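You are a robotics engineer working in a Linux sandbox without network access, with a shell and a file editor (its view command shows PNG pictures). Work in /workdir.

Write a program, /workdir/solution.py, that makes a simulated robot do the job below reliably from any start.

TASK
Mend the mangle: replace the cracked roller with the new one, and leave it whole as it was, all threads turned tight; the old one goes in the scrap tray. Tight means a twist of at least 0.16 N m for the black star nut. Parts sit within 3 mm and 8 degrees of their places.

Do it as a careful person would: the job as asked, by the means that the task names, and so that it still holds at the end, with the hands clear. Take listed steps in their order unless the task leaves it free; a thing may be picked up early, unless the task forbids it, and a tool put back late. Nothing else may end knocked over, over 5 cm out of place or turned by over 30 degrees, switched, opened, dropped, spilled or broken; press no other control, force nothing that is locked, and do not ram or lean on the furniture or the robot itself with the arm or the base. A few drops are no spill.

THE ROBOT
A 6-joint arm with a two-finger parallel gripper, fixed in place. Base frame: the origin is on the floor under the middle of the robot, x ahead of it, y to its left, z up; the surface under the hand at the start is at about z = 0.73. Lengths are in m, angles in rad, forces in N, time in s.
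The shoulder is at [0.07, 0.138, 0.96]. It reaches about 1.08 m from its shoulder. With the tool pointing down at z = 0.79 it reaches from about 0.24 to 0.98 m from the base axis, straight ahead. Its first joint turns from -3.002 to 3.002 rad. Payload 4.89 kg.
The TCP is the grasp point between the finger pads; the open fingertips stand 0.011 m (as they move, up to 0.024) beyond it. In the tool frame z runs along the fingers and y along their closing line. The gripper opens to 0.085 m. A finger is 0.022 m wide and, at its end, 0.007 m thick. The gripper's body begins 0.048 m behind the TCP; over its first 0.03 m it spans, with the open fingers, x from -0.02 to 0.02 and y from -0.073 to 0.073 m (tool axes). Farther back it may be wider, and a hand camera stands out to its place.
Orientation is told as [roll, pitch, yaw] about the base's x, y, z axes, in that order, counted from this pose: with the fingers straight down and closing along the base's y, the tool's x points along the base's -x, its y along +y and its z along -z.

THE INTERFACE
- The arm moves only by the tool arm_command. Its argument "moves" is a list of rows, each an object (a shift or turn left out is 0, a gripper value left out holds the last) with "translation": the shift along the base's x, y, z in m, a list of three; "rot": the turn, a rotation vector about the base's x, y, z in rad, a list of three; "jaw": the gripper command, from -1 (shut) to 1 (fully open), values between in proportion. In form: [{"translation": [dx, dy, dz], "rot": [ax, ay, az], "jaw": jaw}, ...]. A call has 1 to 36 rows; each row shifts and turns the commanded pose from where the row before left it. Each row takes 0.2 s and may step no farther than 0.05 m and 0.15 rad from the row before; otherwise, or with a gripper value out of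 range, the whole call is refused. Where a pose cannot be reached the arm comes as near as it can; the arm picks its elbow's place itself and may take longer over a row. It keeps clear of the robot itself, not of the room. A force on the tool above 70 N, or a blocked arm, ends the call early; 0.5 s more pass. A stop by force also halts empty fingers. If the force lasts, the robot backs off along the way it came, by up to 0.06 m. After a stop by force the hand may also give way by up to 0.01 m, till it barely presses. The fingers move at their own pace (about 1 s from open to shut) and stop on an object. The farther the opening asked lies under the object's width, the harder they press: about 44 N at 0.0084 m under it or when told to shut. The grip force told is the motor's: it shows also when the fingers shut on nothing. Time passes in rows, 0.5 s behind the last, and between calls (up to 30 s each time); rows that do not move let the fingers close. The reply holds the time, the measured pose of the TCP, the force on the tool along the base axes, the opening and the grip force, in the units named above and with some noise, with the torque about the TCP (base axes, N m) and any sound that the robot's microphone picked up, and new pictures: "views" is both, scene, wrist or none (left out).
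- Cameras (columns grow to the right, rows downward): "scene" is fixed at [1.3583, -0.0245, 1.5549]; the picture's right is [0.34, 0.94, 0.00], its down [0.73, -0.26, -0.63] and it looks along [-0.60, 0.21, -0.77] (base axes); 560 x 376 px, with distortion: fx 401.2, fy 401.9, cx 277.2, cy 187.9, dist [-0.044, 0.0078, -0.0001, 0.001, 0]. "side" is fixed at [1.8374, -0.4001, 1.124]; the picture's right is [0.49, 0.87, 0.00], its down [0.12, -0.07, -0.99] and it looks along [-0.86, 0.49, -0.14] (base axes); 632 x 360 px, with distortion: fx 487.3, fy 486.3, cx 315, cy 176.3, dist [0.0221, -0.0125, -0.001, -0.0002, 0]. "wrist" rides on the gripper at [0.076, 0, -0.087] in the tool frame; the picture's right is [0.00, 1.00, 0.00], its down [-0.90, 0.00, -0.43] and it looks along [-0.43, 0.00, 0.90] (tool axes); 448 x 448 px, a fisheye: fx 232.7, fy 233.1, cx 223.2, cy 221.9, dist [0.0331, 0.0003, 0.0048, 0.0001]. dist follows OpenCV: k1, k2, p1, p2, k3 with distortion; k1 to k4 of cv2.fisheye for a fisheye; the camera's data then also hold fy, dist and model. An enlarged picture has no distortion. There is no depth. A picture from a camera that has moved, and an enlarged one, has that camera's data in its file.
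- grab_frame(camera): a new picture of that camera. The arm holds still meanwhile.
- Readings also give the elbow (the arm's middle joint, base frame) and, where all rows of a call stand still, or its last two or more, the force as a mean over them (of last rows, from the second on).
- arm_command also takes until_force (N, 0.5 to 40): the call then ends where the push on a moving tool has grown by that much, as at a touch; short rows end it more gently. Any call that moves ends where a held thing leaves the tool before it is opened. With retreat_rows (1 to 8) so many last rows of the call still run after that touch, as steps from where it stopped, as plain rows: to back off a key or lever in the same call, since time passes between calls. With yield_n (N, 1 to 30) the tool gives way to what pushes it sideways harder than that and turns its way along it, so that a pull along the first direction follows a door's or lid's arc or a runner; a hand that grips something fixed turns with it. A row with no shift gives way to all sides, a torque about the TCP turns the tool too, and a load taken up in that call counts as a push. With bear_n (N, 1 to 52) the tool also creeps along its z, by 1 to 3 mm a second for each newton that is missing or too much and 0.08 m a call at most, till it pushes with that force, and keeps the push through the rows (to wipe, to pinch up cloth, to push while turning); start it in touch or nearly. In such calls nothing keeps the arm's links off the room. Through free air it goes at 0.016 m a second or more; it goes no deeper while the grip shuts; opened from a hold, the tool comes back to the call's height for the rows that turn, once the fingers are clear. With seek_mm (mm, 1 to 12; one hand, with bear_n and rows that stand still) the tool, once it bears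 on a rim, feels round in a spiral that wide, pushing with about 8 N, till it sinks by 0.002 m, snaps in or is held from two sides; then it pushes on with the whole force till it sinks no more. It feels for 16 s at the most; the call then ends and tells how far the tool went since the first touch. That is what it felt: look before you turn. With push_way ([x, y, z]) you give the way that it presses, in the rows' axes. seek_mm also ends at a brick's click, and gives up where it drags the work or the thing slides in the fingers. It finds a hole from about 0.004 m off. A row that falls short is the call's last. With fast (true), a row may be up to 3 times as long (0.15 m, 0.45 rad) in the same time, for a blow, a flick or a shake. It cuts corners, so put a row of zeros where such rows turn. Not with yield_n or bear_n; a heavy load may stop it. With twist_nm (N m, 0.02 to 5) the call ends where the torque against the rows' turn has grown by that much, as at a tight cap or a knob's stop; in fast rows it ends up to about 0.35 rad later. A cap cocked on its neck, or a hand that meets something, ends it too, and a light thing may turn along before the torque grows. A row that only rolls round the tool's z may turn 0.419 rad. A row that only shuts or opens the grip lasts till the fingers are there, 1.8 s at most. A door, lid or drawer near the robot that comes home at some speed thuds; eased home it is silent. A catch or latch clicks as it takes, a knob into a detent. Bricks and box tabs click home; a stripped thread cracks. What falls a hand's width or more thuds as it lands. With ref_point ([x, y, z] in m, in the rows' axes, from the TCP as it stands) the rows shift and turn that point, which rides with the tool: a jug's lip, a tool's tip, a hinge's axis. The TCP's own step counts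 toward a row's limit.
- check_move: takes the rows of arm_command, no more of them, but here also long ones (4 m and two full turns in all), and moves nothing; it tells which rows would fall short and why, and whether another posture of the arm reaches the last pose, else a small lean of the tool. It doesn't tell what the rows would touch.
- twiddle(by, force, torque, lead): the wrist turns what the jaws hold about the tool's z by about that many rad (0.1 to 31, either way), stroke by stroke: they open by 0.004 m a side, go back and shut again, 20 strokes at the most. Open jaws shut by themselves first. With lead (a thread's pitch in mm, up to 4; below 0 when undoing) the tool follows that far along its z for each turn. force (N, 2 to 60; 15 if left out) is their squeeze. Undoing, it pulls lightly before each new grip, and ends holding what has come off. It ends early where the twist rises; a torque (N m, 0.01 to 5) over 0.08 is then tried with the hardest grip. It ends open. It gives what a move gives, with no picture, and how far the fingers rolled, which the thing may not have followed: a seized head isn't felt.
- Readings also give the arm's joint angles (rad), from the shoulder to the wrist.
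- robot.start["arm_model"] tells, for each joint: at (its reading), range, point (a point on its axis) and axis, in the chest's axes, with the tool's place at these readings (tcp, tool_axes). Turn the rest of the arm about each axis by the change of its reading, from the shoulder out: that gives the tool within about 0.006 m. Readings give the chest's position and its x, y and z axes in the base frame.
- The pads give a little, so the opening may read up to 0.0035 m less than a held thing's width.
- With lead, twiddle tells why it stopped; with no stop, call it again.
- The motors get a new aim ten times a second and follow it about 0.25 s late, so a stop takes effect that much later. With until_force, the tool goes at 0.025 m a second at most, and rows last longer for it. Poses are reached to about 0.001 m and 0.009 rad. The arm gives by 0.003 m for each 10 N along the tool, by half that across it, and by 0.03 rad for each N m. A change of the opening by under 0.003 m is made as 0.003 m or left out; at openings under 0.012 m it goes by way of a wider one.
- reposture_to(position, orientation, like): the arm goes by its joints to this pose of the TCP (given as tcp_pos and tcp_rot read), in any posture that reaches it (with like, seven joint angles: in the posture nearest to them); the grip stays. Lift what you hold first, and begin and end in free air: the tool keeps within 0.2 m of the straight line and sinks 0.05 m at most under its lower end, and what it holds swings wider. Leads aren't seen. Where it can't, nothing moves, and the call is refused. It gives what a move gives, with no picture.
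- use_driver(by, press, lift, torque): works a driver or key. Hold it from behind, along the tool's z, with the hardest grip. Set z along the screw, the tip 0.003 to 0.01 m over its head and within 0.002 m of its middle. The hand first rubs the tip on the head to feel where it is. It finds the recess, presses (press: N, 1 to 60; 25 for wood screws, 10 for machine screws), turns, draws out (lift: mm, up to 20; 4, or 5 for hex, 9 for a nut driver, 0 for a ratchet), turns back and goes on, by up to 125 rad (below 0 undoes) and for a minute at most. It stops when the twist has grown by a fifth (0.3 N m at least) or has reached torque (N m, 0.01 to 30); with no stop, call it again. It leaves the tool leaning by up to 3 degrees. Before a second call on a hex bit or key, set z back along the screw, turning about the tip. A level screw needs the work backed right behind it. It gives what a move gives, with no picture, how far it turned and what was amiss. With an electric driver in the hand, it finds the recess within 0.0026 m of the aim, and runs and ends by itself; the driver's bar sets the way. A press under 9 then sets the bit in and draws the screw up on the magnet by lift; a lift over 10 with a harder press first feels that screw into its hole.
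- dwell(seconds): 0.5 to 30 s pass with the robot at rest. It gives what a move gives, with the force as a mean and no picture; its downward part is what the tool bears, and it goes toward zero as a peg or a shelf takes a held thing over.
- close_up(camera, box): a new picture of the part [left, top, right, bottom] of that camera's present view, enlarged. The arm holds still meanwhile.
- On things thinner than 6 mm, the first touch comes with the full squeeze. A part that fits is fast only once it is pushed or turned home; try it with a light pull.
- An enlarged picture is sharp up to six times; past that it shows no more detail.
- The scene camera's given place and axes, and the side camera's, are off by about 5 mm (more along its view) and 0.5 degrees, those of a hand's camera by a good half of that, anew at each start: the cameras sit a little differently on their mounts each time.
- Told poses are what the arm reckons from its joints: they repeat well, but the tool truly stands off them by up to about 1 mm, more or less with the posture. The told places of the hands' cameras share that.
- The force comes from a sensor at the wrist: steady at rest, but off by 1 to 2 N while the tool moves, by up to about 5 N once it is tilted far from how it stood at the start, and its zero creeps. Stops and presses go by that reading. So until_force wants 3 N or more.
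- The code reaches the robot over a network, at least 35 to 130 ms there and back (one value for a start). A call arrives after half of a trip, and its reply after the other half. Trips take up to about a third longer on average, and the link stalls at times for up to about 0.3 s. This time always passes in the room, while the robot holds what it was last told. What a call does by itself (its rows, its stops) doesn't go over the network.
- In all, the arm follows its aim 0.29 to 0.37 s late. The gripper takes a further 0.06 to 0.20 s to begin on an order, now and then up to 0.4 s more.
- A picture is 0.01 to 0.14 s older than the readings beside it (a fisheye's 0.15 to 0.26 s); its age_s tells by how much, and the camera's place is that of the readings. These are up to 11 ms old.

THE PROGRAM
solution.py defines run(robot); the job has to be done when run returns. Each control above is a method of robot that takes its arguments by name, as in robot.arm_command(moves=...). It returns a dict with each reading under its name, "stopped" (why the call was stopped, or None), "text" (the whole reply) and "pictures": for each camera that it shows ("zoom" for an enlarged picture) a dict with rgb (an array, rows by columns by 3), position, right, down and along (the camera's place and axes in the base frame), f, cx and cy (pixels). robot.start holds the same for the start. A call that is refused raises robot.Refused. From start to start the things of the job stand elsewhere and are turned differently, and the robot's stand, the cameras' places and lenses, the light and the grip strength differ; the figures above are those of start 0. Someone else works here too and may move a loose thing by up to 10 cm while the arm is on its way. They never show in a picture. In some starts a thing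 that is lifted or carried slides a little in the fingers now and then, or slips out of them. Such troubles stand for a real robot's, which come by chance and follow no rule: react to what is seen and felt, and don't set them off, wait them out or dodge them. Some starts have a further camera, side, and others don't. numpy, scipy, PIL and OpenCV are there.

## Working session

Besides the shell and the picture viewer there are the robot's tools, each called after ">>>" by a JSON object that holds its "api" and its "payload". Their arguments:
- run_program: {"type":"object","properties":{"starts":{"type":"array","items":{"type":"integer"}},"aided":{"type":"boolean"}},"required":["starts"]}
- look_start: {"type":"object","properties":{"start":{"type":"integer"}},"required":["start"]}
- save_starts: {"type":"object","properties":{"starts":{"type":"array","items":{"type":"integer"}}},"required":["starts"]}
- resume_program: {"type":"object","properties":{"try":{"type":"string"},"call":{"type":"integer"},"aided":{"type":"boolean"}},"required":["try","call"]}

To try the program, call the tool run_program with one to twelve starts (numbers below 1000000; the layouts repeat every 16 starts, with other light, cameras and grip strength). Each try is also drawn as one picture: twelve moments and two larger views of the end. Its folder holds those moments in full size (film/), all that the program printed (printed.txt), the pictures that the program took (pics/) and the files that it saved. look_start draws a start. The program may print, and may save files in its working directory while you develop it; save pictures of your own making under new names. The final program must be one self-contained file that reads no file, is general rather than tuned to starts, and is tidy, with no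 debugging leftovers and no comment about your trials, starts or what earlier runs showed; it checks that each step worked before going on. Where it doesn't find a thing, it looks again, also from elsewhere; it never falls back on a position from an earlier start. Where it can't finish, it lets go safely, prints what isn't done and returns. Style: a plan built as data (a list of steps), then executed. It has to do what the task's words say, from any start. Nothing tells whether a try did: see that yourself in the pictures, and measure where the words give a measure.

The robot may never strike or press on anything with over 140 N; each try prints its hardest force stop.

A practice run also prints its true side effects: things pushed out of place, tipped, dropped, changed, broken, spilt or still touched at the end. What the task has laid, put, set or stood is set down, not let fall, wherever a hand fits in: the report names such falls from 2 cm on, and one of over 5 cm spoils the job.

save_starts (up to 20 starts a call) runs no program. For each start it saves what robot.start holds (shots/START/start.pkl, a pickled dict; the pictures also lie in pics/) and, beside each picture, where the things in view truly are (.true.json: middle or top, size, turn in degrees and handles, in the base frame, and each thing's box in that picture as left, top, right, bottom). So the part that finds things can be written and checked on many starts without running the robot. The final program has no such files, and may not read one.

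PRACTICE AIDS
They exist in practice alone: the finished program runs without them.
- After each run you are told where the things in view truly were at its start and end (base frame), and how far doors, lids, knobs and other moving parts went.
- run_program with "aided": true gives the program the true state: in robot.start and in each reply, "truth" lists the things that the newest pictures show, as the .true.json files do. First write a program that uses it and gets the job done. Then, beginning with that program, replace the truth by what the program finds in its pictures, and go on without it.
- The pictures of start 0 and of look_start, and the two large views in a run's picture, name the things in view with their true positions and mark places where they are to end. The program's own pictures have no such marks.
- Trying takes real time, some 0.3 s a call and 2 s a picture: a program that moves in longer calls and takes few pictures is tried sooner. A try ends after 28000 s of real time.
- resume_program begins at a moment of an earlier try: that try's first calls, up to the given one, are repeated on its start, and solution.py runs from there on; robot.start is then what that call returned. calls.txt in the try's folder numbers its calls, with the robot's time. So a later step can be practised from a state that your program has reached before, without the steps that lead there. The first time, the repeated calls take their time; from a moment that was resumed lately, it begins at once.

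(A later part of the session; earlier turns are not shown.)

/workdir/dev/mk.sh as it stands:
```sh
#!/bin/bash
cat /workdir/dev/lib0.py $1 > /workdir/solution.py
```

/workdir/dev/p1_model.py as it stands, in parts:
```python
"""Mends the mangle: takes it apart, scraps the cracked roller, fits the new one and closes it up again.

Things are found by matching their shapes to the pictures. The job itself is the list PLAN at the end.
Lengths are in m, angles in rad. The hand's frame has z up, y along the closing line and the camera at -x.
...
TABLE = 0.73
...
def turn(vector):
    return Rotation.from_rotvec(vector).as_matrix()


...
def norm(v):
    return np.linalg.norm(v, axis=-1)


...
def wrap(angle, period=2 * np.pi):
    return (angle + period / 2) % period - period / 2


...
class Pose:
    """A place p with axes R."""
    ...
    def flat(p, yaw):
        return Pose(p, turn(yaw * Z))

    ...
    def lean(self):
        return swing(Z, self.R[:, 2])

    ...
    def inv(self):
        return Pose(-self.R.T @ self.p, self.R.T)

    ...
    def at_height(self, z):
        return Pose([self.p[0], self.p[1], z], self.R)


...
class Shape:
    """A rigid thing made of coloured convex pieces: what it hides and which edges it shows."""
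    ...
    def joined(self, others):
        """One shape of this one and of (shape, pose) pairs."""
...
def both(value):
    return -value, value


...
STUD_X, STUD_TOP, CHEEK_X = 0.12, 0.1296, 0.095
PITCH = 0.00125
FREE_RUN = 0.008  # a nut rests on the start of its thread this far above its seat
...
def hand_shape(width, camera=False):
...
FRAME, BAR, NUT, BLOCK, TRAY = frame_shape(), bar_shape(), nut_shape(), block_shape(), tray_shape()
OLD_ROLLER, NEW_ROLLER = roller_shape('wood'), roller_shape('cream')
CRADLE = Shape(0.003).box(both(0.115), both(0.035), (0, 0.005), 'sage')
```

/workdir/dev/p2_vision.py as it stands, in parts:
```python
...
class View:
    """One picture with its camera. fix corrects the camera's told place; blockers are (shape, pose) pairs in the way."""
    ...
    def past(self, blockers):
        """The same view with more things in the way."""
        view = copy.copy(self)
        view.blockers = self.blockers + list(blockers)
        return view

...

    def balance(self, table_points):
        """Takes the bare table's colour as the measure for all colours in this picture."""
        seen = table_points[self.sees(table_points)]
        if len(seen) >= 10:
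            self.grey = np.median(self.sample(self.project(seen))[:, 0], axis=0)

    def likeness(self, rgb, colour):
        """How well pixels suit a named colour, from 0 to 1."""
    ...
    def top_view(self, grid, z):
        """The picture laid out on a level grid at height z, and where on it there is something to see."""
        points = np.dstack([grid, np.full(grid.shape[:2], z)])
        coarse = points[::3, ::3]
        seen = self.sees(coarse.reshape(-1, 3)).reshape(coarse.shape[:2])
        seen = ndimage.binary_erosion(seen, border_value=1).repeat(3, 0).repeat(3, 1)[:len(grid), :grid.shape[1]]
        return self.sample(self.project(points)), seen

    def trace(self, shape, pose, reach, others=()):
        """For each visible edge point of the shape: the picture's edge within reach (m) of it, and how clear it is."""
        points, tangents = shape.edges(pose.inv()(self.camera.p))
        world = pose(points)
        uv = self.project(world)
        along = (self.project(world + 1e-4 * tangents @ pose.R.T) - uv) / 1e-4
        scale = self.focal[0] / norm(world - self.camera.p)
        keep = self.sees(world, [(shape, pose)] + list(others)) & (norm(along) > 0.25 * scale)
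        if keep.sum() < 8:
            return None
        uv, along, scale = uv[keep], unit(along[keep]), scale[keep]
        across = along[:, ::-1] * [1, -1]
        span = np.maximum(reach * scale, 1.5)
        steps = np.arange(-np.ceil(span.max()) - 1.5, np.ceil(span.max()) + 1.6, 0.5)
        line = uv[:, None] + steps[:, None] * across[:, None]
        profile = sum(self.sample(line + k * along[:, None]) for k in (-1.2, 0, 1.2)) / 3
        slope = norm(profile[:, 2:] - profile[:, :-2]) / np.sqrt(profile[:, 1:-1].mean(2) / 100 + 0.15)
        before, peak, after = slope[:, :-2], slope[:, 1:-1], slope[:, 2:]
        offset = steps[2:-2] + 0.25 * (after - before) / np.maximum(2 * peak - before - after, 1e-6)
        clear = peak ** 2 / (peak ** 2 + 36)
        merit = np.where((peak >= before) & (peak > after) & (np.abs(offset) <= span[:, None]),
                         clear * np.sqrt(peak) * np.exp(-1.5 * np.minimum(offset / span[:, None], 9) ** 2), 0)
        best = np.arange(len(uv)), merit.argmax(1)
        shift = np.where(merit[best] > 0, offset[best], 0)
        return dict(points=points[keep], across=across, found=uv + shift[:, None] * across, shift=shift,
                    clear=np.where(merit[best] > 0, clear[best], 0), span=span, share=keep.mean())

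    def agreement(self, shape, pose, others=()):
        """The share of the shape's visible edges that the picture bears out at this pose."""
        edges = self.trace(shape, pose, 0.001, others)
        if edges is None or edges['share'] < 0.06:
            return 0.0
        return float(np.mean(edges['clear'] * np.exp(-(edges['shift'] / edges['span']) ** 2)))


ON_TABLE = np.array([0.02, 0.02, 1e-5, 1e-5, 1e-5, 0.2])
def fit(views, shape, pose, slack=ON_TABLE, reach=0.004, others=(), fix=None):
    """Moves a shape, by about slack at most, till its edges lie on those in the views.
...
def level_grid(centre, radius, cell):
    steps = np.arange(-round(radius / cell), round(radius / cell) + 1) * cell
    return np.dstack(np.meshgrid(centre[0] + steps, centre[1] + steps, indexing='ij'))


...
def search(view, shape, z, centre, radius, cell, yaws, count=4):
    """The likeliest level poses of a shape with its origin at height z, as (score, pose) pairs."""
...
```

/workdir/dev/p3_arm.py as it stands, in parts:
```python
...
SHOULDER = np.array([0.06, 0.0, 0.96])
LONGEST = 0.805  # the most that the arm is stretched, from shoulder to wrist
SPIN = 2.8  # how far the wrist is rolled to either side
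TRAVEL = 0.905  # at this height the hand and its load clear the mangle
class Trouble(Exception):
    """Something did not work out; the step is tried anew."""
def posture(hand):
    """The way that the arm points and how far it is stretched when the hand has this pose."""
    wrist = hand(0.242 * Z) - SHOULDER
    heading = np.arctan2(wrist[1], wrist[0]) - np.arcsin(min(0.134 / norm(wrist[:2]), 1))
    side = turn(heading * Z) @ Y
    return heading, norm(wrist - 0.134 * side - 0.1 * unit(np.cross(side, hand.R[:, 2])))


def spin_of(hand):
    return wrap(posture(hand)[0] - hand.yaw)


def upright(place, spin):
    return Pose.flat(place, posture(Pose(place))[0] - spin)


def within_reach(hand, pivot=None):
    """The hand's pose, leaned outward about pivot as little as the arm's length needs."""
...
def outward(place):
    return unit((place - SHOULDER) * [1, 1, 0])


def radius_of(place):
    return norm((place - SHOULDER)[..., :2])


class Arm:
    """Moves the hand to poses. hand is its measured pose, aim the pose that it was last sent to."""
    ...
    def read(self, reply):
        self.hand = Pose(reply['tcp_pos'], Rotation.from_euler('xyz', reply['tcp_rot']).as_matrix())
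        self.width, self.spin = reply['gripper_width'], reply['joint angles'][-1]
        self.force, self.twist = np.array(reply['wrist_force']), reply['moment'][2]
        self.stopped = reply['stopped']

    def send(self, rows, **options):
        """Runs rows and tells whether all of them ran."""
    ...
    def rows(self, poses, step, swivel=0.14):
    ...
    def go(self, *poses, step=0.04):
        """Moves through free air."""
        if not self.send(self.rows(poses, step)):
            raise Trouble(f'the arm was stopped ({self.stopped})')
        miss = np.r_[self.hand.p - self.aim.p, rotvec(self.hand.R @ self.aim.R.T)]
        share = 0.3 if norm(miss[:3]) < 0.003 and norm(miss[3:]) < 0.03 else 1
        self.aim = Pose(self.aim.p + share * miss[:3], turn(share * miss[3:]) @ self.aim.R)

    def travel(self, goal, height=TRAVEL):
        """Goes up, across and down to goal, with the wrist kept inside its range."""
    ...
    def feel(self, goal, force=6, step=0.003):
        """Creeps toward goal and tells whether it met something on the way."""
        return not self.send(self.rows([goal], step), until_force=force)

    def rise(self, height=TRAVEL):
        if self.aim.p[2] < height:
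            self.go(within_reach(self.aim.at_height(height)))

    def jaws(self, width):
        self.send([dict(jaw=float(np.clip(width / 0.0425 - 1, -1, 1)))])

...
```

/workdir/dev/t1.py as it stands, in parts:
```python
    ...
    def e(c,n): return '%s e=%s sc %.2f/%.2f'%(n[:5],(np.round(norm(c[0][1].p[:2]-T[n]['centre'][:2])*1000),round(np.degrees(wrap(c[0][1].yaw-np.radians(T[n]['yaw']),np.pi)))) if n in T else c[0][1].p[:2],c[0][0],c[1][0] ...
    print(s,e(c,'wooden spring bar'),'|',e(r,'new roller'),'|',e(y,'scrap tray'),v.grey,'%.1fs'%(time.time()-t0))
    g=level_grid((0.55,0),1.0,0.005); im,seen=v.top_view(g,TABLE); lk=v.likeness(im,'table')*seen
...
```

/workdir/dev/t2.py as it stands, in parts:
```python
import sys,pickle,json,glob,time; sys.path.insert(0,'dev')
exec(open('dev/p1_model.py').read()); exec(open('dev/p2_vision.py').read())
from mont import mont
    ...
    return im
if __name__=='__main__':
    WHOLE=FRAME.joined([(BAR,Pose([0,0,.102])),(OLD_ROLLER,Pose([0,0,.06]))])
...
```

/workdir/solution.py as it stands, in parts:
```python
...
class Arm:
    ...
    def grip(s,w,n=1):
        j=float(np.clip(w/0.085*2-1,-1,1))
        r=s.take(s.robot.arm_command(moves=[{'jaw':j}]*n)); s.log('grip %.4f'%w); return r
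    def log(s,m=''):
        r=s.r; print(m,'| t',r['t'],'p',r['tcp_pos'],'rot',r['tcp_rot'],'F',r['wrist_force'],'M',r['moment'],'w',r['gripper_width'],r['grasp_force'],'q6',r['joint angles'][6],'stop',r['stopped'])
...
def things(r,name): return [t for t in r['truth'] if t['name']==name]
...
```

```bash
cd /workdir; python3 - <<'E'
s=open('dev/p2_vision.py').read()
s=s.replace('''                    clear=np.where(merit[best] > 0, clear[best], 0), span=span, share=keep.mean())
''','''                    clear=np.where(merit[best] > 0, clear[best], 0), span=span, lengthwise=np.abs(tangents[keep, 0]) > 0.7)
''')
s=s.replace('''        """The share of the shape's visible edges that the picture bears out at this pose."""
        edges = self.trace(shape, pose, 0.001, others)
        if edges is None or edges['share'] < 0.06:
            return 0.0
        return float(np.mean(edges['clear'] * np.exp(-(edges['shift'] / edges['span']) ** 2)))
''','''        """The share of the shape's visible edges that the picture bears out: of those along it or the others, whichever is less."""
        edges = self.trace(shape, pose, 0.001, others)
        if edges is None:
            return 0.0
        borne = edges['clear'] * np.exp(-(edges['shift'] / edges['span']) ** 2)
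        return float(min(borne[kind].sum() / max(kind.sum(), 12) for kind in (edges['lengthwise'], ~edges['lengthwise'])))
''')
open('dev/p2_vision.py','w').write(s)
E
cat > dev/p4_job.py <<'E'


# ---------------------------------------------------------------- the things and where they are

SEEN = 0.35  # the least agreement at which a thing counts as seen
CELL = 0.005  # of the table's map


class Thing:
    """Something on the table. heights: where its origin may lie over the table; period: the turn that leaves it alike."""

    def __init__(self, name, shape, heights=(0.0,), period=np.pi, slack=ON_TABLE):
        self.name, self.shape, self.heights, self.period, self.slack = name, shape, heights, period, slack
        self.size = np.abs(shape.corners).max()
        self.pose, self.seated = None, False

    def alike(self, pose):
        return [pose * Pose.flat(0 * Z, yaw) for yaw in np.arange(0, 6.28, self.period)]

    def off(self, a, b):
        """How far its ends lie apart in two poses."""
        return norm(a.p - b.p) + self.size * (norm(a.lean - b.lean) + (self.shape is not NUT) * abs(wrap(a.yaw - b.yaw, np.pi)))


class Part(Thing):
    """seat: its place in the frame; grip: the TCP from its middle; depth: how far it is lifted to come clear."""

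    def __init__(self, name, shape, heights, seat, grip, width, depth, period=np.pi):
        super().__init__(name, shape, heights, period, np.array([0.01, 0.01, 0.001, 0.03, 0.03, 0.2]))
        self.seat, self.grip, self.width, self.depth = Pose(seat), np.array(grip), width, depth
        self.seated = shape is not NEW_ROLLER


class Workplace:
    """Keeps track of the things and of the free table by the cameras."""

    def __init__(self, robot):
        self.robot, self.arm = robot, Arm(robot)
        self.frame, self.tray, self.cradle = Thing('mangle', FRAME), Thing('scrap tray', TRAY), Thing('cradle', CRADLE)
        self.bar = Part('spring bar', BAR, (0.006,), (0, 0, 0.102), (-0.012, 0, 0.02), 0.028, 0.039)
        self.old, self.new = (Part(name, shape, heights, (0, 0, 0.06), (0, 0, 0.0135), 0.0296, 0.037) for name, shape, heights in
                              (('cracked roller', OLD_ROLLER, (0.015, 0.019)), ('new roller', NEW_ROLLER, (0.027, 0.015))))
        ends = (('first', -1), ('second', 1))
        self.blocks = [Part(f'{name} block', BLOCK, (0.013,), (end * CHEEK_X, 0, 0.0826), (0, 0, 0.0265), 0.032, 0.017) for name, end in ends]
        self.nuts = [Part(f'{name} nut', NUT, (0.008,), (end * STUD_X, 0, 0.1158), (0, 0, 0.019), 0.0296, 0.027, np.pi / 3) for name, end in ends]
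        self.parts = [self.bar, self.old, self.new, *self.blocks, *self.nuts]
        self.things = {thing.name: thing for thing in (self.frame, self.tray, self.cradle, *self.parts)}
        self.held = self.hold = None
        self.fix = np.zeros(6)
        self.grid = self.table = None

    def known(self, *without):
        return [(thing.shape, thing.pose) for thing in self.things.values() if thing.pose and thing not in without]

    def mangle(self):
        return [self.frame] + [part for part in self.parts if part.seated]

    def riders(self):
        return [(part.shape, self.frame.pose.inv() * part.pose if part.pose else part.seat) for part in self.mangle()[1:]]

    def put(self, thing, pose):
        """Notes a thing's pose, and that of what goes with it."""
        if thing is self.frame:
            for part, (_, place) in zip(self.mangle()[1:], self.riders()):
                part.pose = pose * place
        elif thing is self.new and not thing.seated and abs(pose.p[2] - TABLE - thing.heights[0]) < 0.004:
            self.cradle.pose = Pose.flat(pose.at_height(TABLE).p, pose.yaw)
        thing.pose = pose

    def look(self):
        """A view from the hand's camera; it also tells how the held part lies in the fingers."""
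        view = View(self.arm.picture(), self.fix, [(hand_shape(self.arm.width), self.arm.hand)])
        self.mind_grip()
        if self.table is not None:
            bare = self.grid[::4, ::4][self.table[::4, ::4]]
        else:
            bare = level_grid(self.arm.hand.p, 0.2, 0.02).reshape(-1, 2)
        view.past(self.known()).balance(np.c_[bare, np.full(len(bare), TABLE)], view.grey)
        if self.held:
            self.see_held(view)
        return view

    def mind_grip(self):
        """Follows the held part with the hand, and notices when it is gone."""
        part = self.held
        if part:
            part.pose = self.arm.hand * self.hold
            if self.arm.width < part.width - 0.005:
                self.held = None
                part.pose = Pose.flat(part.pose.at_height(TABLE + part.heights[-1]).p, part.pose.yaw)
                raise Trouble(f'the {part.name} has slipped out')

    def see_held(self, view):
        part, hand = self.held, self.arm.hand
        phases = np.arange(4) * np.pi / 12 if part.shape is NUT else [0]
        slides = [(0, 0, 0)] + [(x, z, pitch) for x in (0, -0.005, 0.005, -0.01, 0.01) for z in (0, -0.005) for pitch in (0, -0.15, 0.15)]
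        found = []
        for x, z, pitch in slides:
            slack = np.array([0.004, 0.0005, 0.004, 0.01, 0.1, 0.01]) if found else np.array([0.001, 0.0005, 0.0005, 0.01, 0.02, 0.01])
            slack[5] += 0.2 * (part.shape is NUT)
            for phase in phases:
                lie = Pose(R=self.hold.R @ turn(phase * Z))
                shape = Shape().joined([(part.shape, lie)])
                pose, _ = fit([view], shape, hand * Pose(self.hold.p + [x, 0, z], turn(pitch * Y)), slack)
                found.append((view.agreement(shape, pose), pose * lie))
            score, pose = max(found, key=lambda match: match[0])
            if score > SEEN + 0.15:
                break
        if score < SEEN:
            raise Trouble(f'the {part.name} is not seen in the fingers')
        part.pose, self.hold = pose, hand.inv() * pose

    def match(self, view, thing, guess, reach):
        riders = self.riders() if thing is self.frame else []
        pose, _ = fit([view], thing.shape, guess, thing.slack, reach, riders)
        if any(other is not thing and other.shape is thing.shape and other.pose and norm(other.pose.p - pose.p) < 0.02 for other in self.parts):
            return 0.0, pose
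        return view.agreement(thing.shape, pose, [(shape, pose * place) for shape, place in riders]), pose

    def guesses(self, view, thing, centre, radius, coarse=1):
        shape = thing.shape.joined(self.riders()) if thing is self.frame else thing.shape
        cell = coarse * np.clip(thing.size / 40, 0.0015, 0.004)
        yaws = np.linspace(0, thing.period, int(thing.period / min(1.6 * cell / thing.size, 0.2)), endpoint=False)
        return [guess for height in thing.heights for guess in search(view, shape, TABLE + height, centre, radius, cell, yaws)]

    def spot(self, view, thing, radius=0.15):
        """Matches a thing where it was last, or else within radius of there, and tells whether it was seen."""
        if thing.seated and not self.spot(view, self.frame, radius):
            return False
        last = thing.pose
        view = view.past(self.known(*(self.mangle() if thing is self.frame else [thing])))
        phases = np.arange(4) * np.pi / 12 if thing.shape is NUT else [0]
        found = [self.match(view, thing, last * Pose.flat(0 * Z, phase), 0.004) for phase in phases] if last else []
        if radius and not thing.seated and not any(score > SEEN + 0.15 for score, _ in found):
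            guesses = self.guesses(view, thing, (last or self.arm.hand).p, radius)
            found += [self.match(view, thing, guess, 0.006) for _, guess in guesses]
        score, pose = max(found, key=lambda match: match[0], default=(0, None))
        if score >= SEEN:
            self.put(thing, min(thing.alike(pose), key=lambda twin: abs(wrap(twin.yaw - (last or pose).yaw))))
        return score >= SEEN

    def overviews(self):
        """Views from high over the mangle and from short of it, to all sides."""
        for back, spin in ((0, 0), (0, 2.1), (0.25, 1.57), (0.25, -1.57), (0, -2.1)):
            place = self.frame.pose.at_height(1.0).p
            back = min(back, max(radius_of(place) - 0.42, 0))
            self.arm.travel(within_reach(upright(place - back * outward(place), spin)))
            yield self.look()

    def sweep(self, thing):
        """Looks for a lost thing from elsewhere."""
        if not any(self.spot(view, thing, 0.45) for view in self.overviews()):
            raise Trouble(f'the {thing.name} is not to be found')

    def find(self, thing, stand):
        """Goes to the pose stand(), which depends on the thing, till the thing is seen where that pose assumes it."""
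        for _ in range(4):
            before = thing.pose
            self.arm.travel(stand())
            if not self.spot(self.look(), thing):
                self.sweep(thing)
            elif thing.off(before, thing.pose) < 0.008:
                return
        raise Trouble(f'the {thing.name} is not seen from near by')

    def covered(self, things, margin=0.0):
        """The map's cells under these (shape, pose) pairs."""
        cells = np.zeros(self.grid.shape[:2], np.uint8)
        for shape, pose in things:
            corners = np.round((pose(shape.corners)[:, 1::-1] - self.grid[0, 0, ::-1]) / CELL).astype(np.int32)
            cv2.fillConvexPoly(cells, cv2.convexHull(corners), 1)
        return ndimage.distance_transform_edt(cells == 0) * CELL <= margin if things else cells > 0

    def map_table(self, views):
        """Notes the plain table round the mangle, with that under the known things."""
        self.grid = level_grid(self.frame.pose.p, 0.6, CELL)
        votes = 0
        for view in views:
            rgb, seen = view.past(self.known()).top_view(self.grid, TABLE)
            slope = norm(np.dstack(np.gradient(np.log(rgb + 8), axis=(0, 1))))
            plain = (view.likeness(rgb, 'table') > 0.5) & (slope < 0.12)
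            votes = votes + np.where(plain, 1, -1) * (seen & (norm(self.grid - view.camera.p[:2]) < 0.55))
        bare = (votes > 0) | self.covered(self.known(), 0.02)
        patches, _ = ndimage.label(ndimage.binary_opening(bare, iterations=2))
        self.table = patches == patches[len(patches) // 2, len(patches) // 2]

    def room(self, things):
        """A function that tells how far points are from these things and from the table's edge."""
        distance = ndimage.distance_transform_edt(np.pad(self.table & ~self.covered(things), 1)) * CELL

        def clearance(points):
            cells = np.clip(np.round((points[..., :2] - self.grid[0, 0]) / CELL).astype(int) + 1, 0, len(distance) - 1)
            return distance[cells[..., 0], cells[..., 1]]
        return clearance

    def gap(self, hand, part):
        """How near the open hand in this pose comes to anything but the part."""
        others = [(shape, pose) for shape, pose in self.known(part, *self.mangle() * part.seated) if norm((pose.p - hand.p)[:2]) < 0.35]
        points = [pose(np.vstack([shape.corners, shape.edges(Z)[0]])) for shape, pose in others]
        return hand_shape(part.width + 0.018, camera=True).gap(hand.inv()(np.vstack(points))) if points else 1.0

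    def handiest(self, hands, part, spin=None):
        """Of these poses of the hand, the one that has room and takes the least turning."""
        def cost(hand):
            own = spin_of(hand)
            return (abs(own - (self.arm.spin if spin is None else spin)) + 0.5 * abs(own) * (spin is None) + 100 * (abs(own) > SPIN)
                    + 500 * max(0.008 - self.gap(hand, part), 0) + 500 * max(posture(hand)[1] - LONGEST, 0))
        return min(hands, key=cost)


# ---------------------------------------------------------------- the steps

TIGHT = 0.3  # N m, well over what counts as tight


class Job(Workplace):

    def find_mangle(self):
        """Takes hints from the fixed cameras and checks them with the hand's, from a safe distance."""
        arm, start, hints = self.arm, self.robot.start, []
        for name, picture in start['pictures'].items():
            if name != 'wrist':
                hints += self.guesses(View(picture), self.frame, SHOULDER + 0.3 * X, 1.0, coarse=2)[:2 if name == 'scene' else 1]
        places = [pose.p for _, pose in sorted(hints, key=lambda hint: -hint[0]) if 0.3 < radius_of(pose.p) < 1.1]
        places += [SHOULDER + turn(angle * Z) @ outward(arm.hand.p) * 0.7 for angle in (0, -0.6, 0.6, -1.2, 1.2)]
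        height, inner = max(start['tcp_pos'][2], 1.02), radius_of(np.array(start['tcp_pos']))
        for place in places:
            spin = np.copysign(1.57, arm.spin)
            for radius, z in ((inner, height), (max(radius_of(place) - 0.25, 0.4), 1.02)):
                arm.travel(upright((SHOULDER + radius * outward(place)) * [1, 1, 0] + z * Z, spin))
            self.put(self.frame, Pose.flat([*place[:2], TABLE], 0))
            if self.spot(self.look(), self.frame, 0.3):
                return
        raise Trouble('the mangle is not to be found')

    def survey(self):
        """Looks at the mangle from all round: that corrects the hand camera's told place and shows the free table."""
        self.find(self.frame, lambda: within_reach(upright(self.frame.pose.at_height(1.0).p, self.arm.spin)))
        views = list(self.overviews())
        for spin, end in ((-2.4, -1), (-0.8, 1), (0.8, -1), (2.4, 1)):
            place = self.frame.pose([0.06 * end, 0, TRAVEL - TABLE])
            self.arm.travel(within_reach(upright(place - max(radius_of(place) - 0.88, 0) * outward(place), spin)))
            views.append(self.look())
        for reach in (0.008, 0.002):
            pose, self.fix = fit(views, FRAME, self.frame.pose, reach=reach, others=self.riders(), fix=self.fix)
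            self.put(self.frame, pose)
        if sum(view.agreement(FRAME, pose, self.known(self.frame)) < SEEN for view in views) > 1:
            self.fix = np.zeros(6)
            raise Trouble('the views of the mangle do not agree')
        for thing in (self.new, self.tray):
            if not any(self.spot(view, thing, 0.55) for view in views[:5]):
                raise Trouble(f'the {thing.name} is not to be found')
        self.map_table(views)
        self.home = self.frame.pose

    def grasp(self, part, spin=None, grip=None):
        """Looks at a part and shuts the fingers on it."""
        arm = self.arm

        def hand():
            place = part.pose.p
            if part.shape is NUT and part.seated:
                return upright((self.frame.pose * part.seat).at_height(place[2]).p + part.grip, arm.spin)
            hands = [pose * Pose(part.grip if grip is None else grip) for pose in part.alike(Pose.flat(place, part.pose.yaw))]
            return self.handiest([within_reach(pose, place) for pose in hands], part, spin)

        arm.jaws(part.width + 0.018)
        self.find(part, lambda: within_reach(hand().at_height(TRAVEL)))
        if hand().p[2] < TRAVEL - 0.055:
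            self.find(part, lambda: hand() + 0.032 * Z)
        if part.shape is NUT and part.seated:
            arm.roll(spin)
        goal = hand()
        arm.go(goal + 0.03 * Z)
        if arm.feel(goal, 8, 0.005):
            raise Trouble(f'the fingers met something on their way to the {part.name}')
        arm.jaws(0)
        if abs(arm.width - part.width) > 0.003:
            raise Trouble(f'the fingers have not got the {part.name}')
        self.note_hold(part)

    def note_hold(self, part):
        """The fingers centre a part and square it up, all but its tilt between the pads."""
        hold = self.arm.hand.inv() * part.pose
        yaw = hold.yaw if part.shape is NUT else np.round(hold.yaw / np.pi) * np.pi
        self.held, self.hold = part, Pose(hold.p * [1, 0, 1], turn(hold.lean[1] * Y) @ turn(yaw * Z))

    def release(self, margin=0.016):
        part, self.held = self.held, None
        part.pose = self.arm.hand * self.hold
        self.arm.jaws(part.width + margin)

    def draw_out(self, part, force=15):
        """Lifts the held part off its seat, unless it sticks."""
        start = self.arm.aim
        if self.arm.feel(start + part.depth * Z, force, 0.004):
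            self.mind_grip()
            self.arm.go(start)
            return False
        part.seated = False
        return True

    def take(self, part):
        if self.held is not part:
            self.grasp(part)
        if part.seated and not self.draw_out(part):
            self.release()
            raise Trouble(f'the {part.name} sticks')
        self.arm.rise()

    def carrying(self, place):
        """The hand's pose that brings the held part to this place."""
        hands = [pose * self.hold.inv() for pose in self.held.alike(place)]
        return self.handiest(hands, self.held)

    def set_down(self, part, place, base=None, depth=0.04, play=0.0025):
        """Lowers the held part onto place(), which may depend on the thing base, and lets go once it lies there."""
        arm = self.arm
        for stand in (lambda hand: within_reach(hand.at_height(max(TRAVEL, hand.p[2] + depth))), lambda hand: hand + depth * Z):
            if base:
                self.find(base, lambda: stand(self.carrying(place())))
            else:
                arm.travel(stand(self.carrying(place())))
                self.look()
        goal = self.carrying(place())
        arm.go(goal + depth * Z)
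        arm.feel(goal + -0.005 * Z)
        self.look()
        miss = place().inv() * part.pose
        if abs(miss.p[2]) + min(part.size, 0.1) * norm(miss.lean) / 2 > play:
            raise Trouble(f'the {part.name} does not come down onto its place')
        self.release()
        part.seated = base is self.frame
        arm.go(arm.aim + 0.04 * Z)
        if not self.spot(self.look(), part) or part.off(part.pose, place()) > 4 * play:
            raise Trouble(f'the {part.name} has not stayed in its place')

    def free_spot(self, part, taken):
        """A place on the table near the mangle with room for the part and the fingers."""
        clearance, cells = self.room(taken), self.grid[::2, ::2].reshape(-1, 2)
        cells = cells[(clearance(cells) > 0.03) & (np.abs(radius_of(np.c_[cells, 0 * cells[:, 0]]) - 0.64) < 0.23)]
        spine = np.linspace(-1, 1, 9)[:, None] * max(part.size - 0.016, 0) * X
        choices = []
        for swivel in np.radians(np.arange(-90, 90, 15) if part.size > 0.05 else [0]):
            yaw = self.frame.pose.yaw + swivel
            room = clearance(cells[:, None] + (spine @ turn(yaw * Z).T)[:, :2]).min(1)
            cost = norm(cells - (self.frame.pose * part.seat).p[:2]) + 0.05 * abs(swivel) + 15 * np.maximum(0.065 - room, 0)
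            choices += [(cost[k], Pose.flat([*cells[k], TABLE + part.heights[0]], yaw)) for k in np.argsort(cost)[:8] if room[k] > 0.03]
        if not choices:
            raise Trouble(f'there is no room on the table for the {part.name}')
        return min(choices, key=lambda choice: choice[0])[1]

    def lay_aside(self, part):
        self.take(part)
        taken = self.known(part)
        if self.bar.seated:
            taken.append((BAR, self.free_spot(self.bar, taken)))
        place = self.free_spot(part, taken)
        self.set_down(part, lambda: place, play=0.004)

    def scrap(self, part):
        self.take(part)
        self.set_down(part, lambda: self.tray.pose * Pose(0.019 * Z), self.tray, 0.04, 0.006)

    def install(self, part):
        self.take(part)
        seat = part.seat + FREE_RUN * Z * (part.shape is NUT)
        self.set_down(part, lambda: self.frame.pose * seat, self.frame, part.depth - (seat.p[2] - part.seat.p[2]))

    def regrip(self, nut, spin):
        arm = self.arm
        self.release(0.011)
        arm.roll(spin)
        arm.go(upright((self.frame.pose * nut.seat).at_height(arm.aim.p[2]).p, spin))
        arm.jaws(0)
        self.note_hold(nut)
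        self.mind_grip()

    def run_out(self, nut):
        """How far the hand holds the nut above its seat."""
        return self.arm.aim.p[2] - nut.grip[2] - nut.seat.p[2] - TABLE

    def unscrew(self, nut):
        self.grasp(nut, SPIN)
        for _ in range(14):
            rising = self.run_out(nut) < FREE_RUN
            if not self.arm.roll(-SPIN, PITCH * rising):
                raise Trouble(f'the {nut.name} does not turn')
            if self.run_out(nut) > FREE_RUN and self.draw_out(nut, 6):
                return
            self.regrip(nut, SPIN)
        raise Trouble(f'the {nut.name} does not come off')

    def screw_down(self, nut):
        self.grasp(nut, -SPIN)
        for _ in range(14):
            near = self.run_out(nut) < 0.0012
            if not self.arm.roll(SPIN, PITCH * (self.run_out(nut) > 0), 0.16 if near else 0.4, twist_nm=0.15):
                return self.tighten(nut)
            self.regrip(nut, -SPIN)
        raise Trouble(f'the {nut.name} does not run down its thread')

    def tighten(self, nut):
        arm = self.arm
        if self.held is not nut:
            self.grasp(nut, 0)
        elif arm.spin > 0.5:
            self.regrip(nut, 0)
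        firm = 0
        while firm < 2:
            if arm.spin > SPIN or not arm.roll(arm.spin + np.interp(arm.twist, (0.1, TIGHT), (0.06, 0.02))):
                raise Trouble(f'the {nut.name} does not get tight')
            firm = firm + 1 if arm.twist > TIGHT else 0
        self.release()
        arm.rise()
        if not self.spot(self.look(), nut) or nut.pose.p[2] - TABLE - nut.seat.p[2] > 0.002:
            raise Trouble(f'the {nut.name} is not down on the bar')

    def stand_for_mangle(self, margin, reach):
        """The free pose nearest to the mangle's home that it can be carried to, with both nuts within reach."""
        now, clearance = self.frame.pose, self.room(self.known(*self.mangle()))
        outline = np.array([(x, y, 0) for x in np.linspace(-0.134, 0.134, 10) for y in both(0.054)] + [(x, 0, 0) for x in (-0.19, -0.14, 0.14, 0.19)])
        places = level_grid(self.home.p, 0.3, 0.01).reshape(-1, 1, 2)
        least, choices = min(clearance(now(outline)).min(), 0.015), []
        for swivel in np.radians(np.arange(-60, 61, 10)):
            change = wrap(self.home.yaw + swivel - now.yaw, np.pi)
            rooms = [clearance(now.p[:2] + share * (places - now.p[:2]) + (outline @ turn((now.yaw + share * change) * Z).T)[:, :2]).min(1)
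                     for share in np.linspace(0, 1, 7)[1:]]
            studs = places + np.outer(both(STUD_X), turn((now.yaw + change) * Z)[:2, 0])
            cost = (norm(places[:, 0] - self.home.p[:2]) + 0.1 * abs(swivel) + 4 * np.maximum(margin - rooms[-1], 0)
                    + 100 * (np.min(rooms, 0) < least) + 100 * (norm(studs - SHOULDER[:2]).max(1) > reach))
            choices.append((cost.min(), Pose.flat([*places[cost.argmin(), 0], TABLE], now.yaw + change)))
        cost, pose = min(choices, key=lambda choice: choice[0])
        if cost > 100:
            raise Trouble('there is no free way for the mangle')
        return pose

    def shift_mangle(self, goal):
        """Carries the whole mangle by its bar, just clear of the table."""
        arm, frame = self.arm, self.frame
        self.grasp(self.bar, 0, 0.005 * Z)
        self.held, start = None, arm.aim
        end = goal * frame.pose.inv() * start
        arm.go(start + 0.013 * Z, step=0.003)
        arm.send(arm.rows([end + 0.013 * Z], 0.012, 0.06))
        self.put(frame, Pose.flat((arm.hand * start.inv() * frame.pose).at_height(TABLE).p, arm.hand.yaw - start.yaw + frame.pose.yaw))
        arm.send(arm.rows([arm.aim.at_height(start.p[2] - 0.001)], 0.003))
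        arm.jaws(0.05)
        arm.rise()
        self.find(frame, lambda: within_reach(arm.aim.at_height(0.93)))
        if frame.off(frame.pose, goal) > 0.015:
            raise Trouble('the mangle has not arrived')

    def draw_near(self):
        if max(radius_of(self.frame.pose(nut.seat.p)) for nut in self.nuts) > 0.885:
            self.shift_mangle(self.stand_for_mangle(0.04, 0.86))

    def put_back(self):
        if self.frame.off(self.frame.pose, self.home) > 0.015:
            self.shift_mangle(self.stand_for_mangle(0.005, np.inf))

    def withdraw(self):
        self.arm.rise()
        place = self.frame.pose.at_height(1.0).p
        self.arm.travel(within_reach(upright(place - 0.1 * outward(place), self.arm.spin)))

    def recover(self):
        """Brings the hand up into free air, with the part if that is loose in it."""
        if self.held and self.held.seated:
            self.release()
        try:
            self.mind_grip()
        except Trouble as trouble:
            print(f'  {trouble}')
        if not self.held:
            self.arm.jaws(0.05)
        self.arm.rise()


PLAN = [
    ('find the mangle', Job.find_mangle),
    ('survey the table', Job.survey),
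    ('bring the mangle within reach', Job.draw_near),
    ('unscrew the {}', Job.unscrew, 'first nut'),
    ('lay the {} aside', Job.lay_aside, 'first nut'),
    ('unscrew the {}', Job.unscrew, 'second nut'),
    ('lay the {} aside', Job.lay_aside, 'second nut'),
    ('lay the {} aside', Job.lay_aside, 'spring bar'),
    ('lay the {} aside', Job.lay_aside, 'first block'),
    ('lay the {} aside', Job.lay_aside, 'second block'),
    ('put the {} in the scrap tray', Job.scrap, 'cracked roller'),
    ('fit the {}', Job.install, 'new roller'),
    ('fit the {}', Job.install, 'first block'),
    ('fit the {}', Job.install, 'second block'),
    ('fit the {}', Job.install, 'spring bar'),
    ('set the {} on its stud', Job.install, 'first nut'),
    ('screw the {} down', Job.screw_down, 'first nut'),
    ('set the {} on its stud', Job.install, 'second nut'),
    ('screw the {} down', Job.screw_down, 'second nut'),
    ('check that the {} is tight', Job.tighten, 'first nut'),
    ('put the mangle back', Job.put_back),
    ('withdraw the hand', Job.withdraw),
]


def attempt(job, step, names):
    for _ in range(4):
        try:
            step(job, *(job.things[name] for name in names))
            return True
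        except Trouble as trouble:
            print(f'  {trouble}')
            job.recover()
    return False


def run(robot):
    job = Job(robot)
    for number, (words, step, *names) in enumerate(PLAN):
        print(words.format(*names))
        if not attempt(job, step, names):
            print('Not done: ' + '; '.join(words.format(*names) for words, _, *names in PLAN[number:]))
            return
    print('The mangle is mended.')
E
python3 - <<'E'
s=open('/workdir/dev/p2_vision.py').read()
s=s.replace('''    def balance(self, table_points):''','''    def balance(self, table_points, grey):''').replace("            self.grey = np.median(self.sample","            grey[:] = np.median(self.sample")
open('/workdir/dev/p2_vision.py','w').write(s)
E
cat > dev/tail.py <<'E'


# ================= DEV ONLY =================
import pickle, time, traceback
np.set_printoptions(precision=1, suppress=True, linewidth=170)
LOG = []
class Rec:
    def __init__(s, robot):
        s.r = robot; s.start = robot.start; s.Refused = robot.Refused; s.truth = robot.start.get('truth'); s.t = 0; LOG.append(('start', {}, robot.start))
    def __getattr__(s, name):
        def call(**k):
            r = getattr(s.r, name)(**k); LOG.append((name, k, r)); s.t = r.get('t', s.t)
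            if r.get('pictures'): s.truth = r.get('truth')
            if r.get('stopped') or r.get('sound'): print('      #%d t%.0f STOP %s %s F%s z%.4f' % (len(LOG) - 1, s.t, (r.get('stopped') or '')[:90], r.get('sound', ''), r.get('wrist_force'), r['tcp_pos'][2]))
            return r
        return call
TN = {'mangle': 'mangle', 'scrap tray': 'scrap tray', 'spring bar': 'wooden spring bar', 'cracked roller': 'cracked roller', 'new roller': 'new roller', 'block': 'pressure block', 'nut': 'black star nut'}
def err(job, thing):
    tr = getattr(job.robot, 'truth', None)
    if not tr or thing.pose is None: return ''
    n = [v for k, v in TN.items() if thing.name.endswith(k)][0]
    c = [t for t in tr if t['name'] == n and 'centre' in t]
    if not c: return '(no truth)'
    t = min(c, key=lambda t: norm(np.array(t['centre']) - thing.pose.p)); p = thing.pose.p
    if n == 'mangle': p = p + 0.023 * np.array([np.cos(np.radians(t['yaw'])), np.sin(np.radians(t['yaw'])), 0]) + 0.065 * Z
    return 'ERR %s yaw %.1f tilt %s' % ((p - t['centre']) * 1000, np.degrees(wrap(thing.pose.yaw - np.radians(t['yaw']), thing.period)), t.get('tilt'))
AG = []
_ag = View.agreement
def ag(s, *a, **k):
    AG.append(_ag(s, *a, **k)); return AG[-1]
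View.agreement = ag
def ps(p): return 'None' if p is None else '%s y%.1f l%s' % (p.p * 1000, np.degrees(p.yaw), np.degrees(p.lean[:2]))
_spot = Workplace.spot
def spot(s, view, thing, radius=0.15):
    t0 = time.time(); n = len(AG); r = _spot(s, view, thing, radius)
    if thing.seated: n = max(n, len(AG) - (4 if thing.shape is NUT else 1))
    print('    #%d spot %s %s %s %s %s %.1fs' % (len(LOG) - 1, thing.name, 'ok' if r else 'MISSED', ' '.join('%.2f' % a for a in sorted(AG[n:])[::-1][:3]), ps(thing.pose), err(s, thing), time.time() - t0)); return r
Workplace.spot = spot
_held = Workplace.see_held
def see_held(s, view):
    n = len(AG); h = s.hold
    try: _held(s, view)
    finally: print('    #%d held %s %.2f n%d %s moved %s %s' % (len(LOG) - 1, s.held.name, max(AG[n:]), len(AG) - n, ps(s.hold), (s.hold.p - h.p) * 1000, err(s, s.held)))
Workplace.see_held = see_held
_roll = Arm.roll
def roll(s, spin, lead=0.0, step=0.4, **k):
    r = _roll(s, spin, lead, step, **k)
    if s.width < 0.034: print('      #%d roll q6 %.3f p %s F %s Mz %.2f w %.1f' % (len(LOG) - 1, s.spin, s.hand.p * 1000, s.force, s.twist, s.width * 1000))
    return r
Arm.roll = roll
_attempt = attempt
def attempt(job, step, names):
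    global JOB
    JOB = job; print('  [call %d, t %.0f, real %.0f]' % (len(LOG) - 1, job.robot.t, time.time() - T0))
    r = _attempt(job, step, names)
    if step is Job.survey: print('  fix', job.fix * 1000, ps(job.frame.pose), err(job, job.frame))
    return r
_run = run
def run(robot):
    global T0
    T0 = time.time(); robot = Rec(robot)
    try:
        _run(robot)
        if 'extra' in globals(): extra(JOB)
    except Exception: traceback.print_exc(file=__import__('sys').stdout)
    finally:
        print('  [end call %d, t %.0f, real %.0f]' % (len(LOG) - 1, robot.t, time.time() - T0))
        if not getattr(robot.r, 'offline', False): pickle.dump(LOG, open('log.pkl', 'wb'))
E
cat > dev/build.sh <<'E'
#!/bin/bash
# build.sh            -> final solution.py ; build.sh dev [extra.py] -> with logging
cd /workdir
cat dev/p1_model.py dev/p2_vision.py dev/p3_arm.py dev/p4_job.py > solution.py
if [ "$1" = dev ]; then cat dev/tail.py $2 >> solution.py; fi
python3 -m py_compile solution.py && wc -l solution.py
E
chmod +x dev/build.sh
echo "PLAN[3:] = []" > dev/x_survey.py
dev/build.sh dev dev/x_survey.py
cat > dev/replay.py <<'E'
"""replay.py RUN : runs the present dev build on the recorded replies (pictures come in recorded order)"""
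import sys,pickle,glob,os
def load(extra=''):
    g={'__name__':'sol'}
    src=''.join(open('/workdir/dev/'+f).read() for f in ('p1_model.py','p2_vision.py','p3_arm.py','p4_job.py','tail.py'))+extra
    open('/tmp/sol_dev.py','w').write(src); exec(compile(src,'/tmp/sol_dev.py','exec'),g); return g
class End(BaseException): pass
class Fake:
    offline=True
    class Refused(Exception): pass
    def __init__(s,log,stop=None): s.log=log; s.start=log[0][2]; s.i=0; s.stop=stop or len(log)-1
    def __getattr__(s,name):
        def call(**k):
            s.i+=1
            if s.i>s.stop: raise End()
            n,kk,r=s.log[s.i]
            if n!=name or set(k)!=set(kk): print('DIVERGED at',s.i,name,list(k),n,list(kk)); raise End()
            return r
        return call
def logof(run): return pickle.load(open(glob.glob(f'/workdir/runs/{run}*/log.pkl')[0],'rb'))
def replay(run,stop=None,extra='',g=None):
    g=g or load(extra)
    try: g['run'](Fake(logof(run),stop))
    except End: pass
    return g
if __name__=='__main__': replay(sys.argv[1],int(sys.argv[2]) if len(sys.argv)>2 else None)
E
cat > dev/t3.py <<'E'
import sys,pickle; sys.path.insert(0,'dev')
from replay import *
g=load(); np=g['np']
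for s in range(16):
    st=pickle.load(open(f'shots/{s}/start.pkl','rb'))
    class R(Fake):
        def arm_command(self,moves,**k):
            print('   rows',len(moves),np.sum([m.get('translation',[0,0,0]) for m in moves],0)*1000,np.sum([m.get('rot',[0,0,0]) for m in moves],0)); raise End()
    j=g['Job'](R([('start',{},st)]))
    _g=j.guesses
    def gg(*a,**k):
        r=_g(*a,**k); print(s,[(round(x[0],2),g['ps'](x[1])[:24]) for x in r[:2]]); return r
    j.guesses=gg
    try: j.find_mangle()
    except End: pass
E
python3 dev/t3.py
```

```text
1223 solution.py
0 [(1.34, '[928. 144. 730.] y20.5 l'), (0.85, '[216. 208. 730.] y0.0 l[')]
0 [(1.27, '[968. 112. 730.] y20.5 l'), (0.92, '[1032.  608.  730.] y126')]
   rows 12 [  2.7 -14.9   0. ] [0.  0.  1.5]
1 [(1.03, '[ 472. -368.  730.] y171'), (0.82, '[ 816. -168.  730.] y40.')]
1 [(1.06, '[ 464. -416.  730.] y8.2'), (0.8, '[ 672. -560.  730.] y45.')]
   rows 10 [337.1 154.    0. ] [0.  0.  0.5]
2 [(1.04, '[736. 104. 730.] y126.8 '), (0.84, '[488. -80. 730.] y147.3 ')]
2 [(1.06, '[720. 128. 730.] y126.8 '), (0.82, '[ 608. -216.  730.] y139')]
   rows 12 [  1.5 150.5   0. ] [0.  0.  1.4]
3 [(1.18, '[928.  40. 730.] y12.3 l'), (0.8, '[1352.  344.  730.] y24.')]
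3 [(1.07, '[960.  32. 730.] y4.1 l['), (0.88, '[ 672. -280.  730.] y175')]
   rows 15 [  91.8 -249.3    0. ] [-0.  -0.  -1.8]
4 [(1.2, '[704. 192. 730.] y118.6 '), (0.96, '[536. 456. 730.] y118.6 ')]
4 [(1.1, '[688. 192. 730.] y118.6 '), (0.88, '[ 728. -184.  730.] y139')]
   rows 13 [ 201.4 -251.8    0. ] [ 0.   0.  -1.6]
5 [(1.37, '[768. 144. 730.] y0.0 l['), (0.81, '[ 64. 104. 730.] y163.6 ')]
5 [(1.0, '[752. 112. 730.] y0.0 l['), (0.87, '[496. 512. 730.] y106.4 ')]
   rows 14 [ 133.2 -226.4    0. ] [ 0.   0.  -1.7]
6 [(1.26, '[488. 632. 730.] y32.7 l'), (0.77, '[192. 680. 730.] y159.5 ')]
6 [(1.09, '[448. 632. 730.] y32.7 l'), (0.86, '[1360.  856.  730.] y12.')]
   rows 7 [-161.2  170.9    0. ] [ 0.   0.  -0.8]
7 [(1.15, '[ 408. -552.  730.] y36.'), (0.92, '[  48. -984.  730.] y61.')]
7 [(1.17, '[ 416. -544.  730.] y40.'), (0.99, '[   80. -1000.   730.] y')]
   rows 5 [167.9  70.5   0. ] [0.  0.  0.3]
8 [(1.21, '[872. -48. 730.] y151.4 '), (0.86, '[ 712. -344.  730.] y175')]
8 [(0.96, '[ 904. -112.  730.] y20.'), (0.89, '[1224.   24.  730.] y24.')]
   rows 16 [ 131. -357.    0.] [ 0.   0.  -1.9]
9 [(1.4, '[904. -48. 730.] y16.4 l'), (0.85, '[584.   0. 730.] y20.5 l')]
9 [(1.27, '[896. -48. 730.] y16.4 l'), (0.87, '[928. 184. 730.] y24.5 l')]
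   rows 16 [ 149.6 -393.6    0. ] [ 0.  -0.  -1.9]
10 [(1.15, '[ 392. -552.  730.] y24.'), (0.94, '[-424. -808.  730.] y49.')]
10 [(1.08, '[ 376. -560.  730.] y24.'), (0.96, '[ 696. -664.  730.] y36.')]
   rows 3 [-35.6 -23.4   0. ] [0.  0.  0.3]
11 [(1.07, '[880.  40. 730.] y163.6 '), (0.83, '[856. 256. 730.] y4.1 l[')]
11 [(0.99, '[856. -16. 730.] y0.0 l['), (0.76, '[424. 288. 730.] y45.0 l')]
   rows 15 [  73.7 -223.6    0. ] [ 0.   0.  -1.8]
12 [(0.95, '[840. -80. 730.] y167.7 '), (0.9, '[296. 200. 730.] y45.0 l')]
12 [(0.97, '[920. -88. 730.] y163.6 '), (0.91, '[ 592. -336.  730.] y171')]
   rows 9 [ 44.2 142.6   0. ] [0.  0.  1.1]
13 [(1.33, '[704. 408. 730.] y0.0 l['), (0.8, '[-80. 416. 730.] y0.0 l[')]
13 [(1.25, '[712. 400. 730.] y0.0 l['), (0.94, '[-72. 448. 730.] y0.0 l[')]
   rows 11 [ 160.4 -160.9    0. ] [ 0.   0.  -1.3]
14 [(1.12, '[ 456. -616.  730.] y106'), (0.87, '[ 192. -584.  730.] y90.')]
14 [(0.95, '[ 448. -624.  730.] y106'), (0.83, '[1000.  312.  730.] y45.')]
   rows 5 [-114.7 -110.2    0. ] [0.  0.  0.2]
15 [(1.32, '[ 448. -568.  730.] y90.'), (0.86, '[ 224. -152.  730.] y90.')]
15 [(1.05, '[ 448. -568.  730.] y94.'), (0.89, '[ 584. -112.  730.] y114')]
   rows 4 [119.7  57.4   0. ] [0.  0.  0.3]
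```

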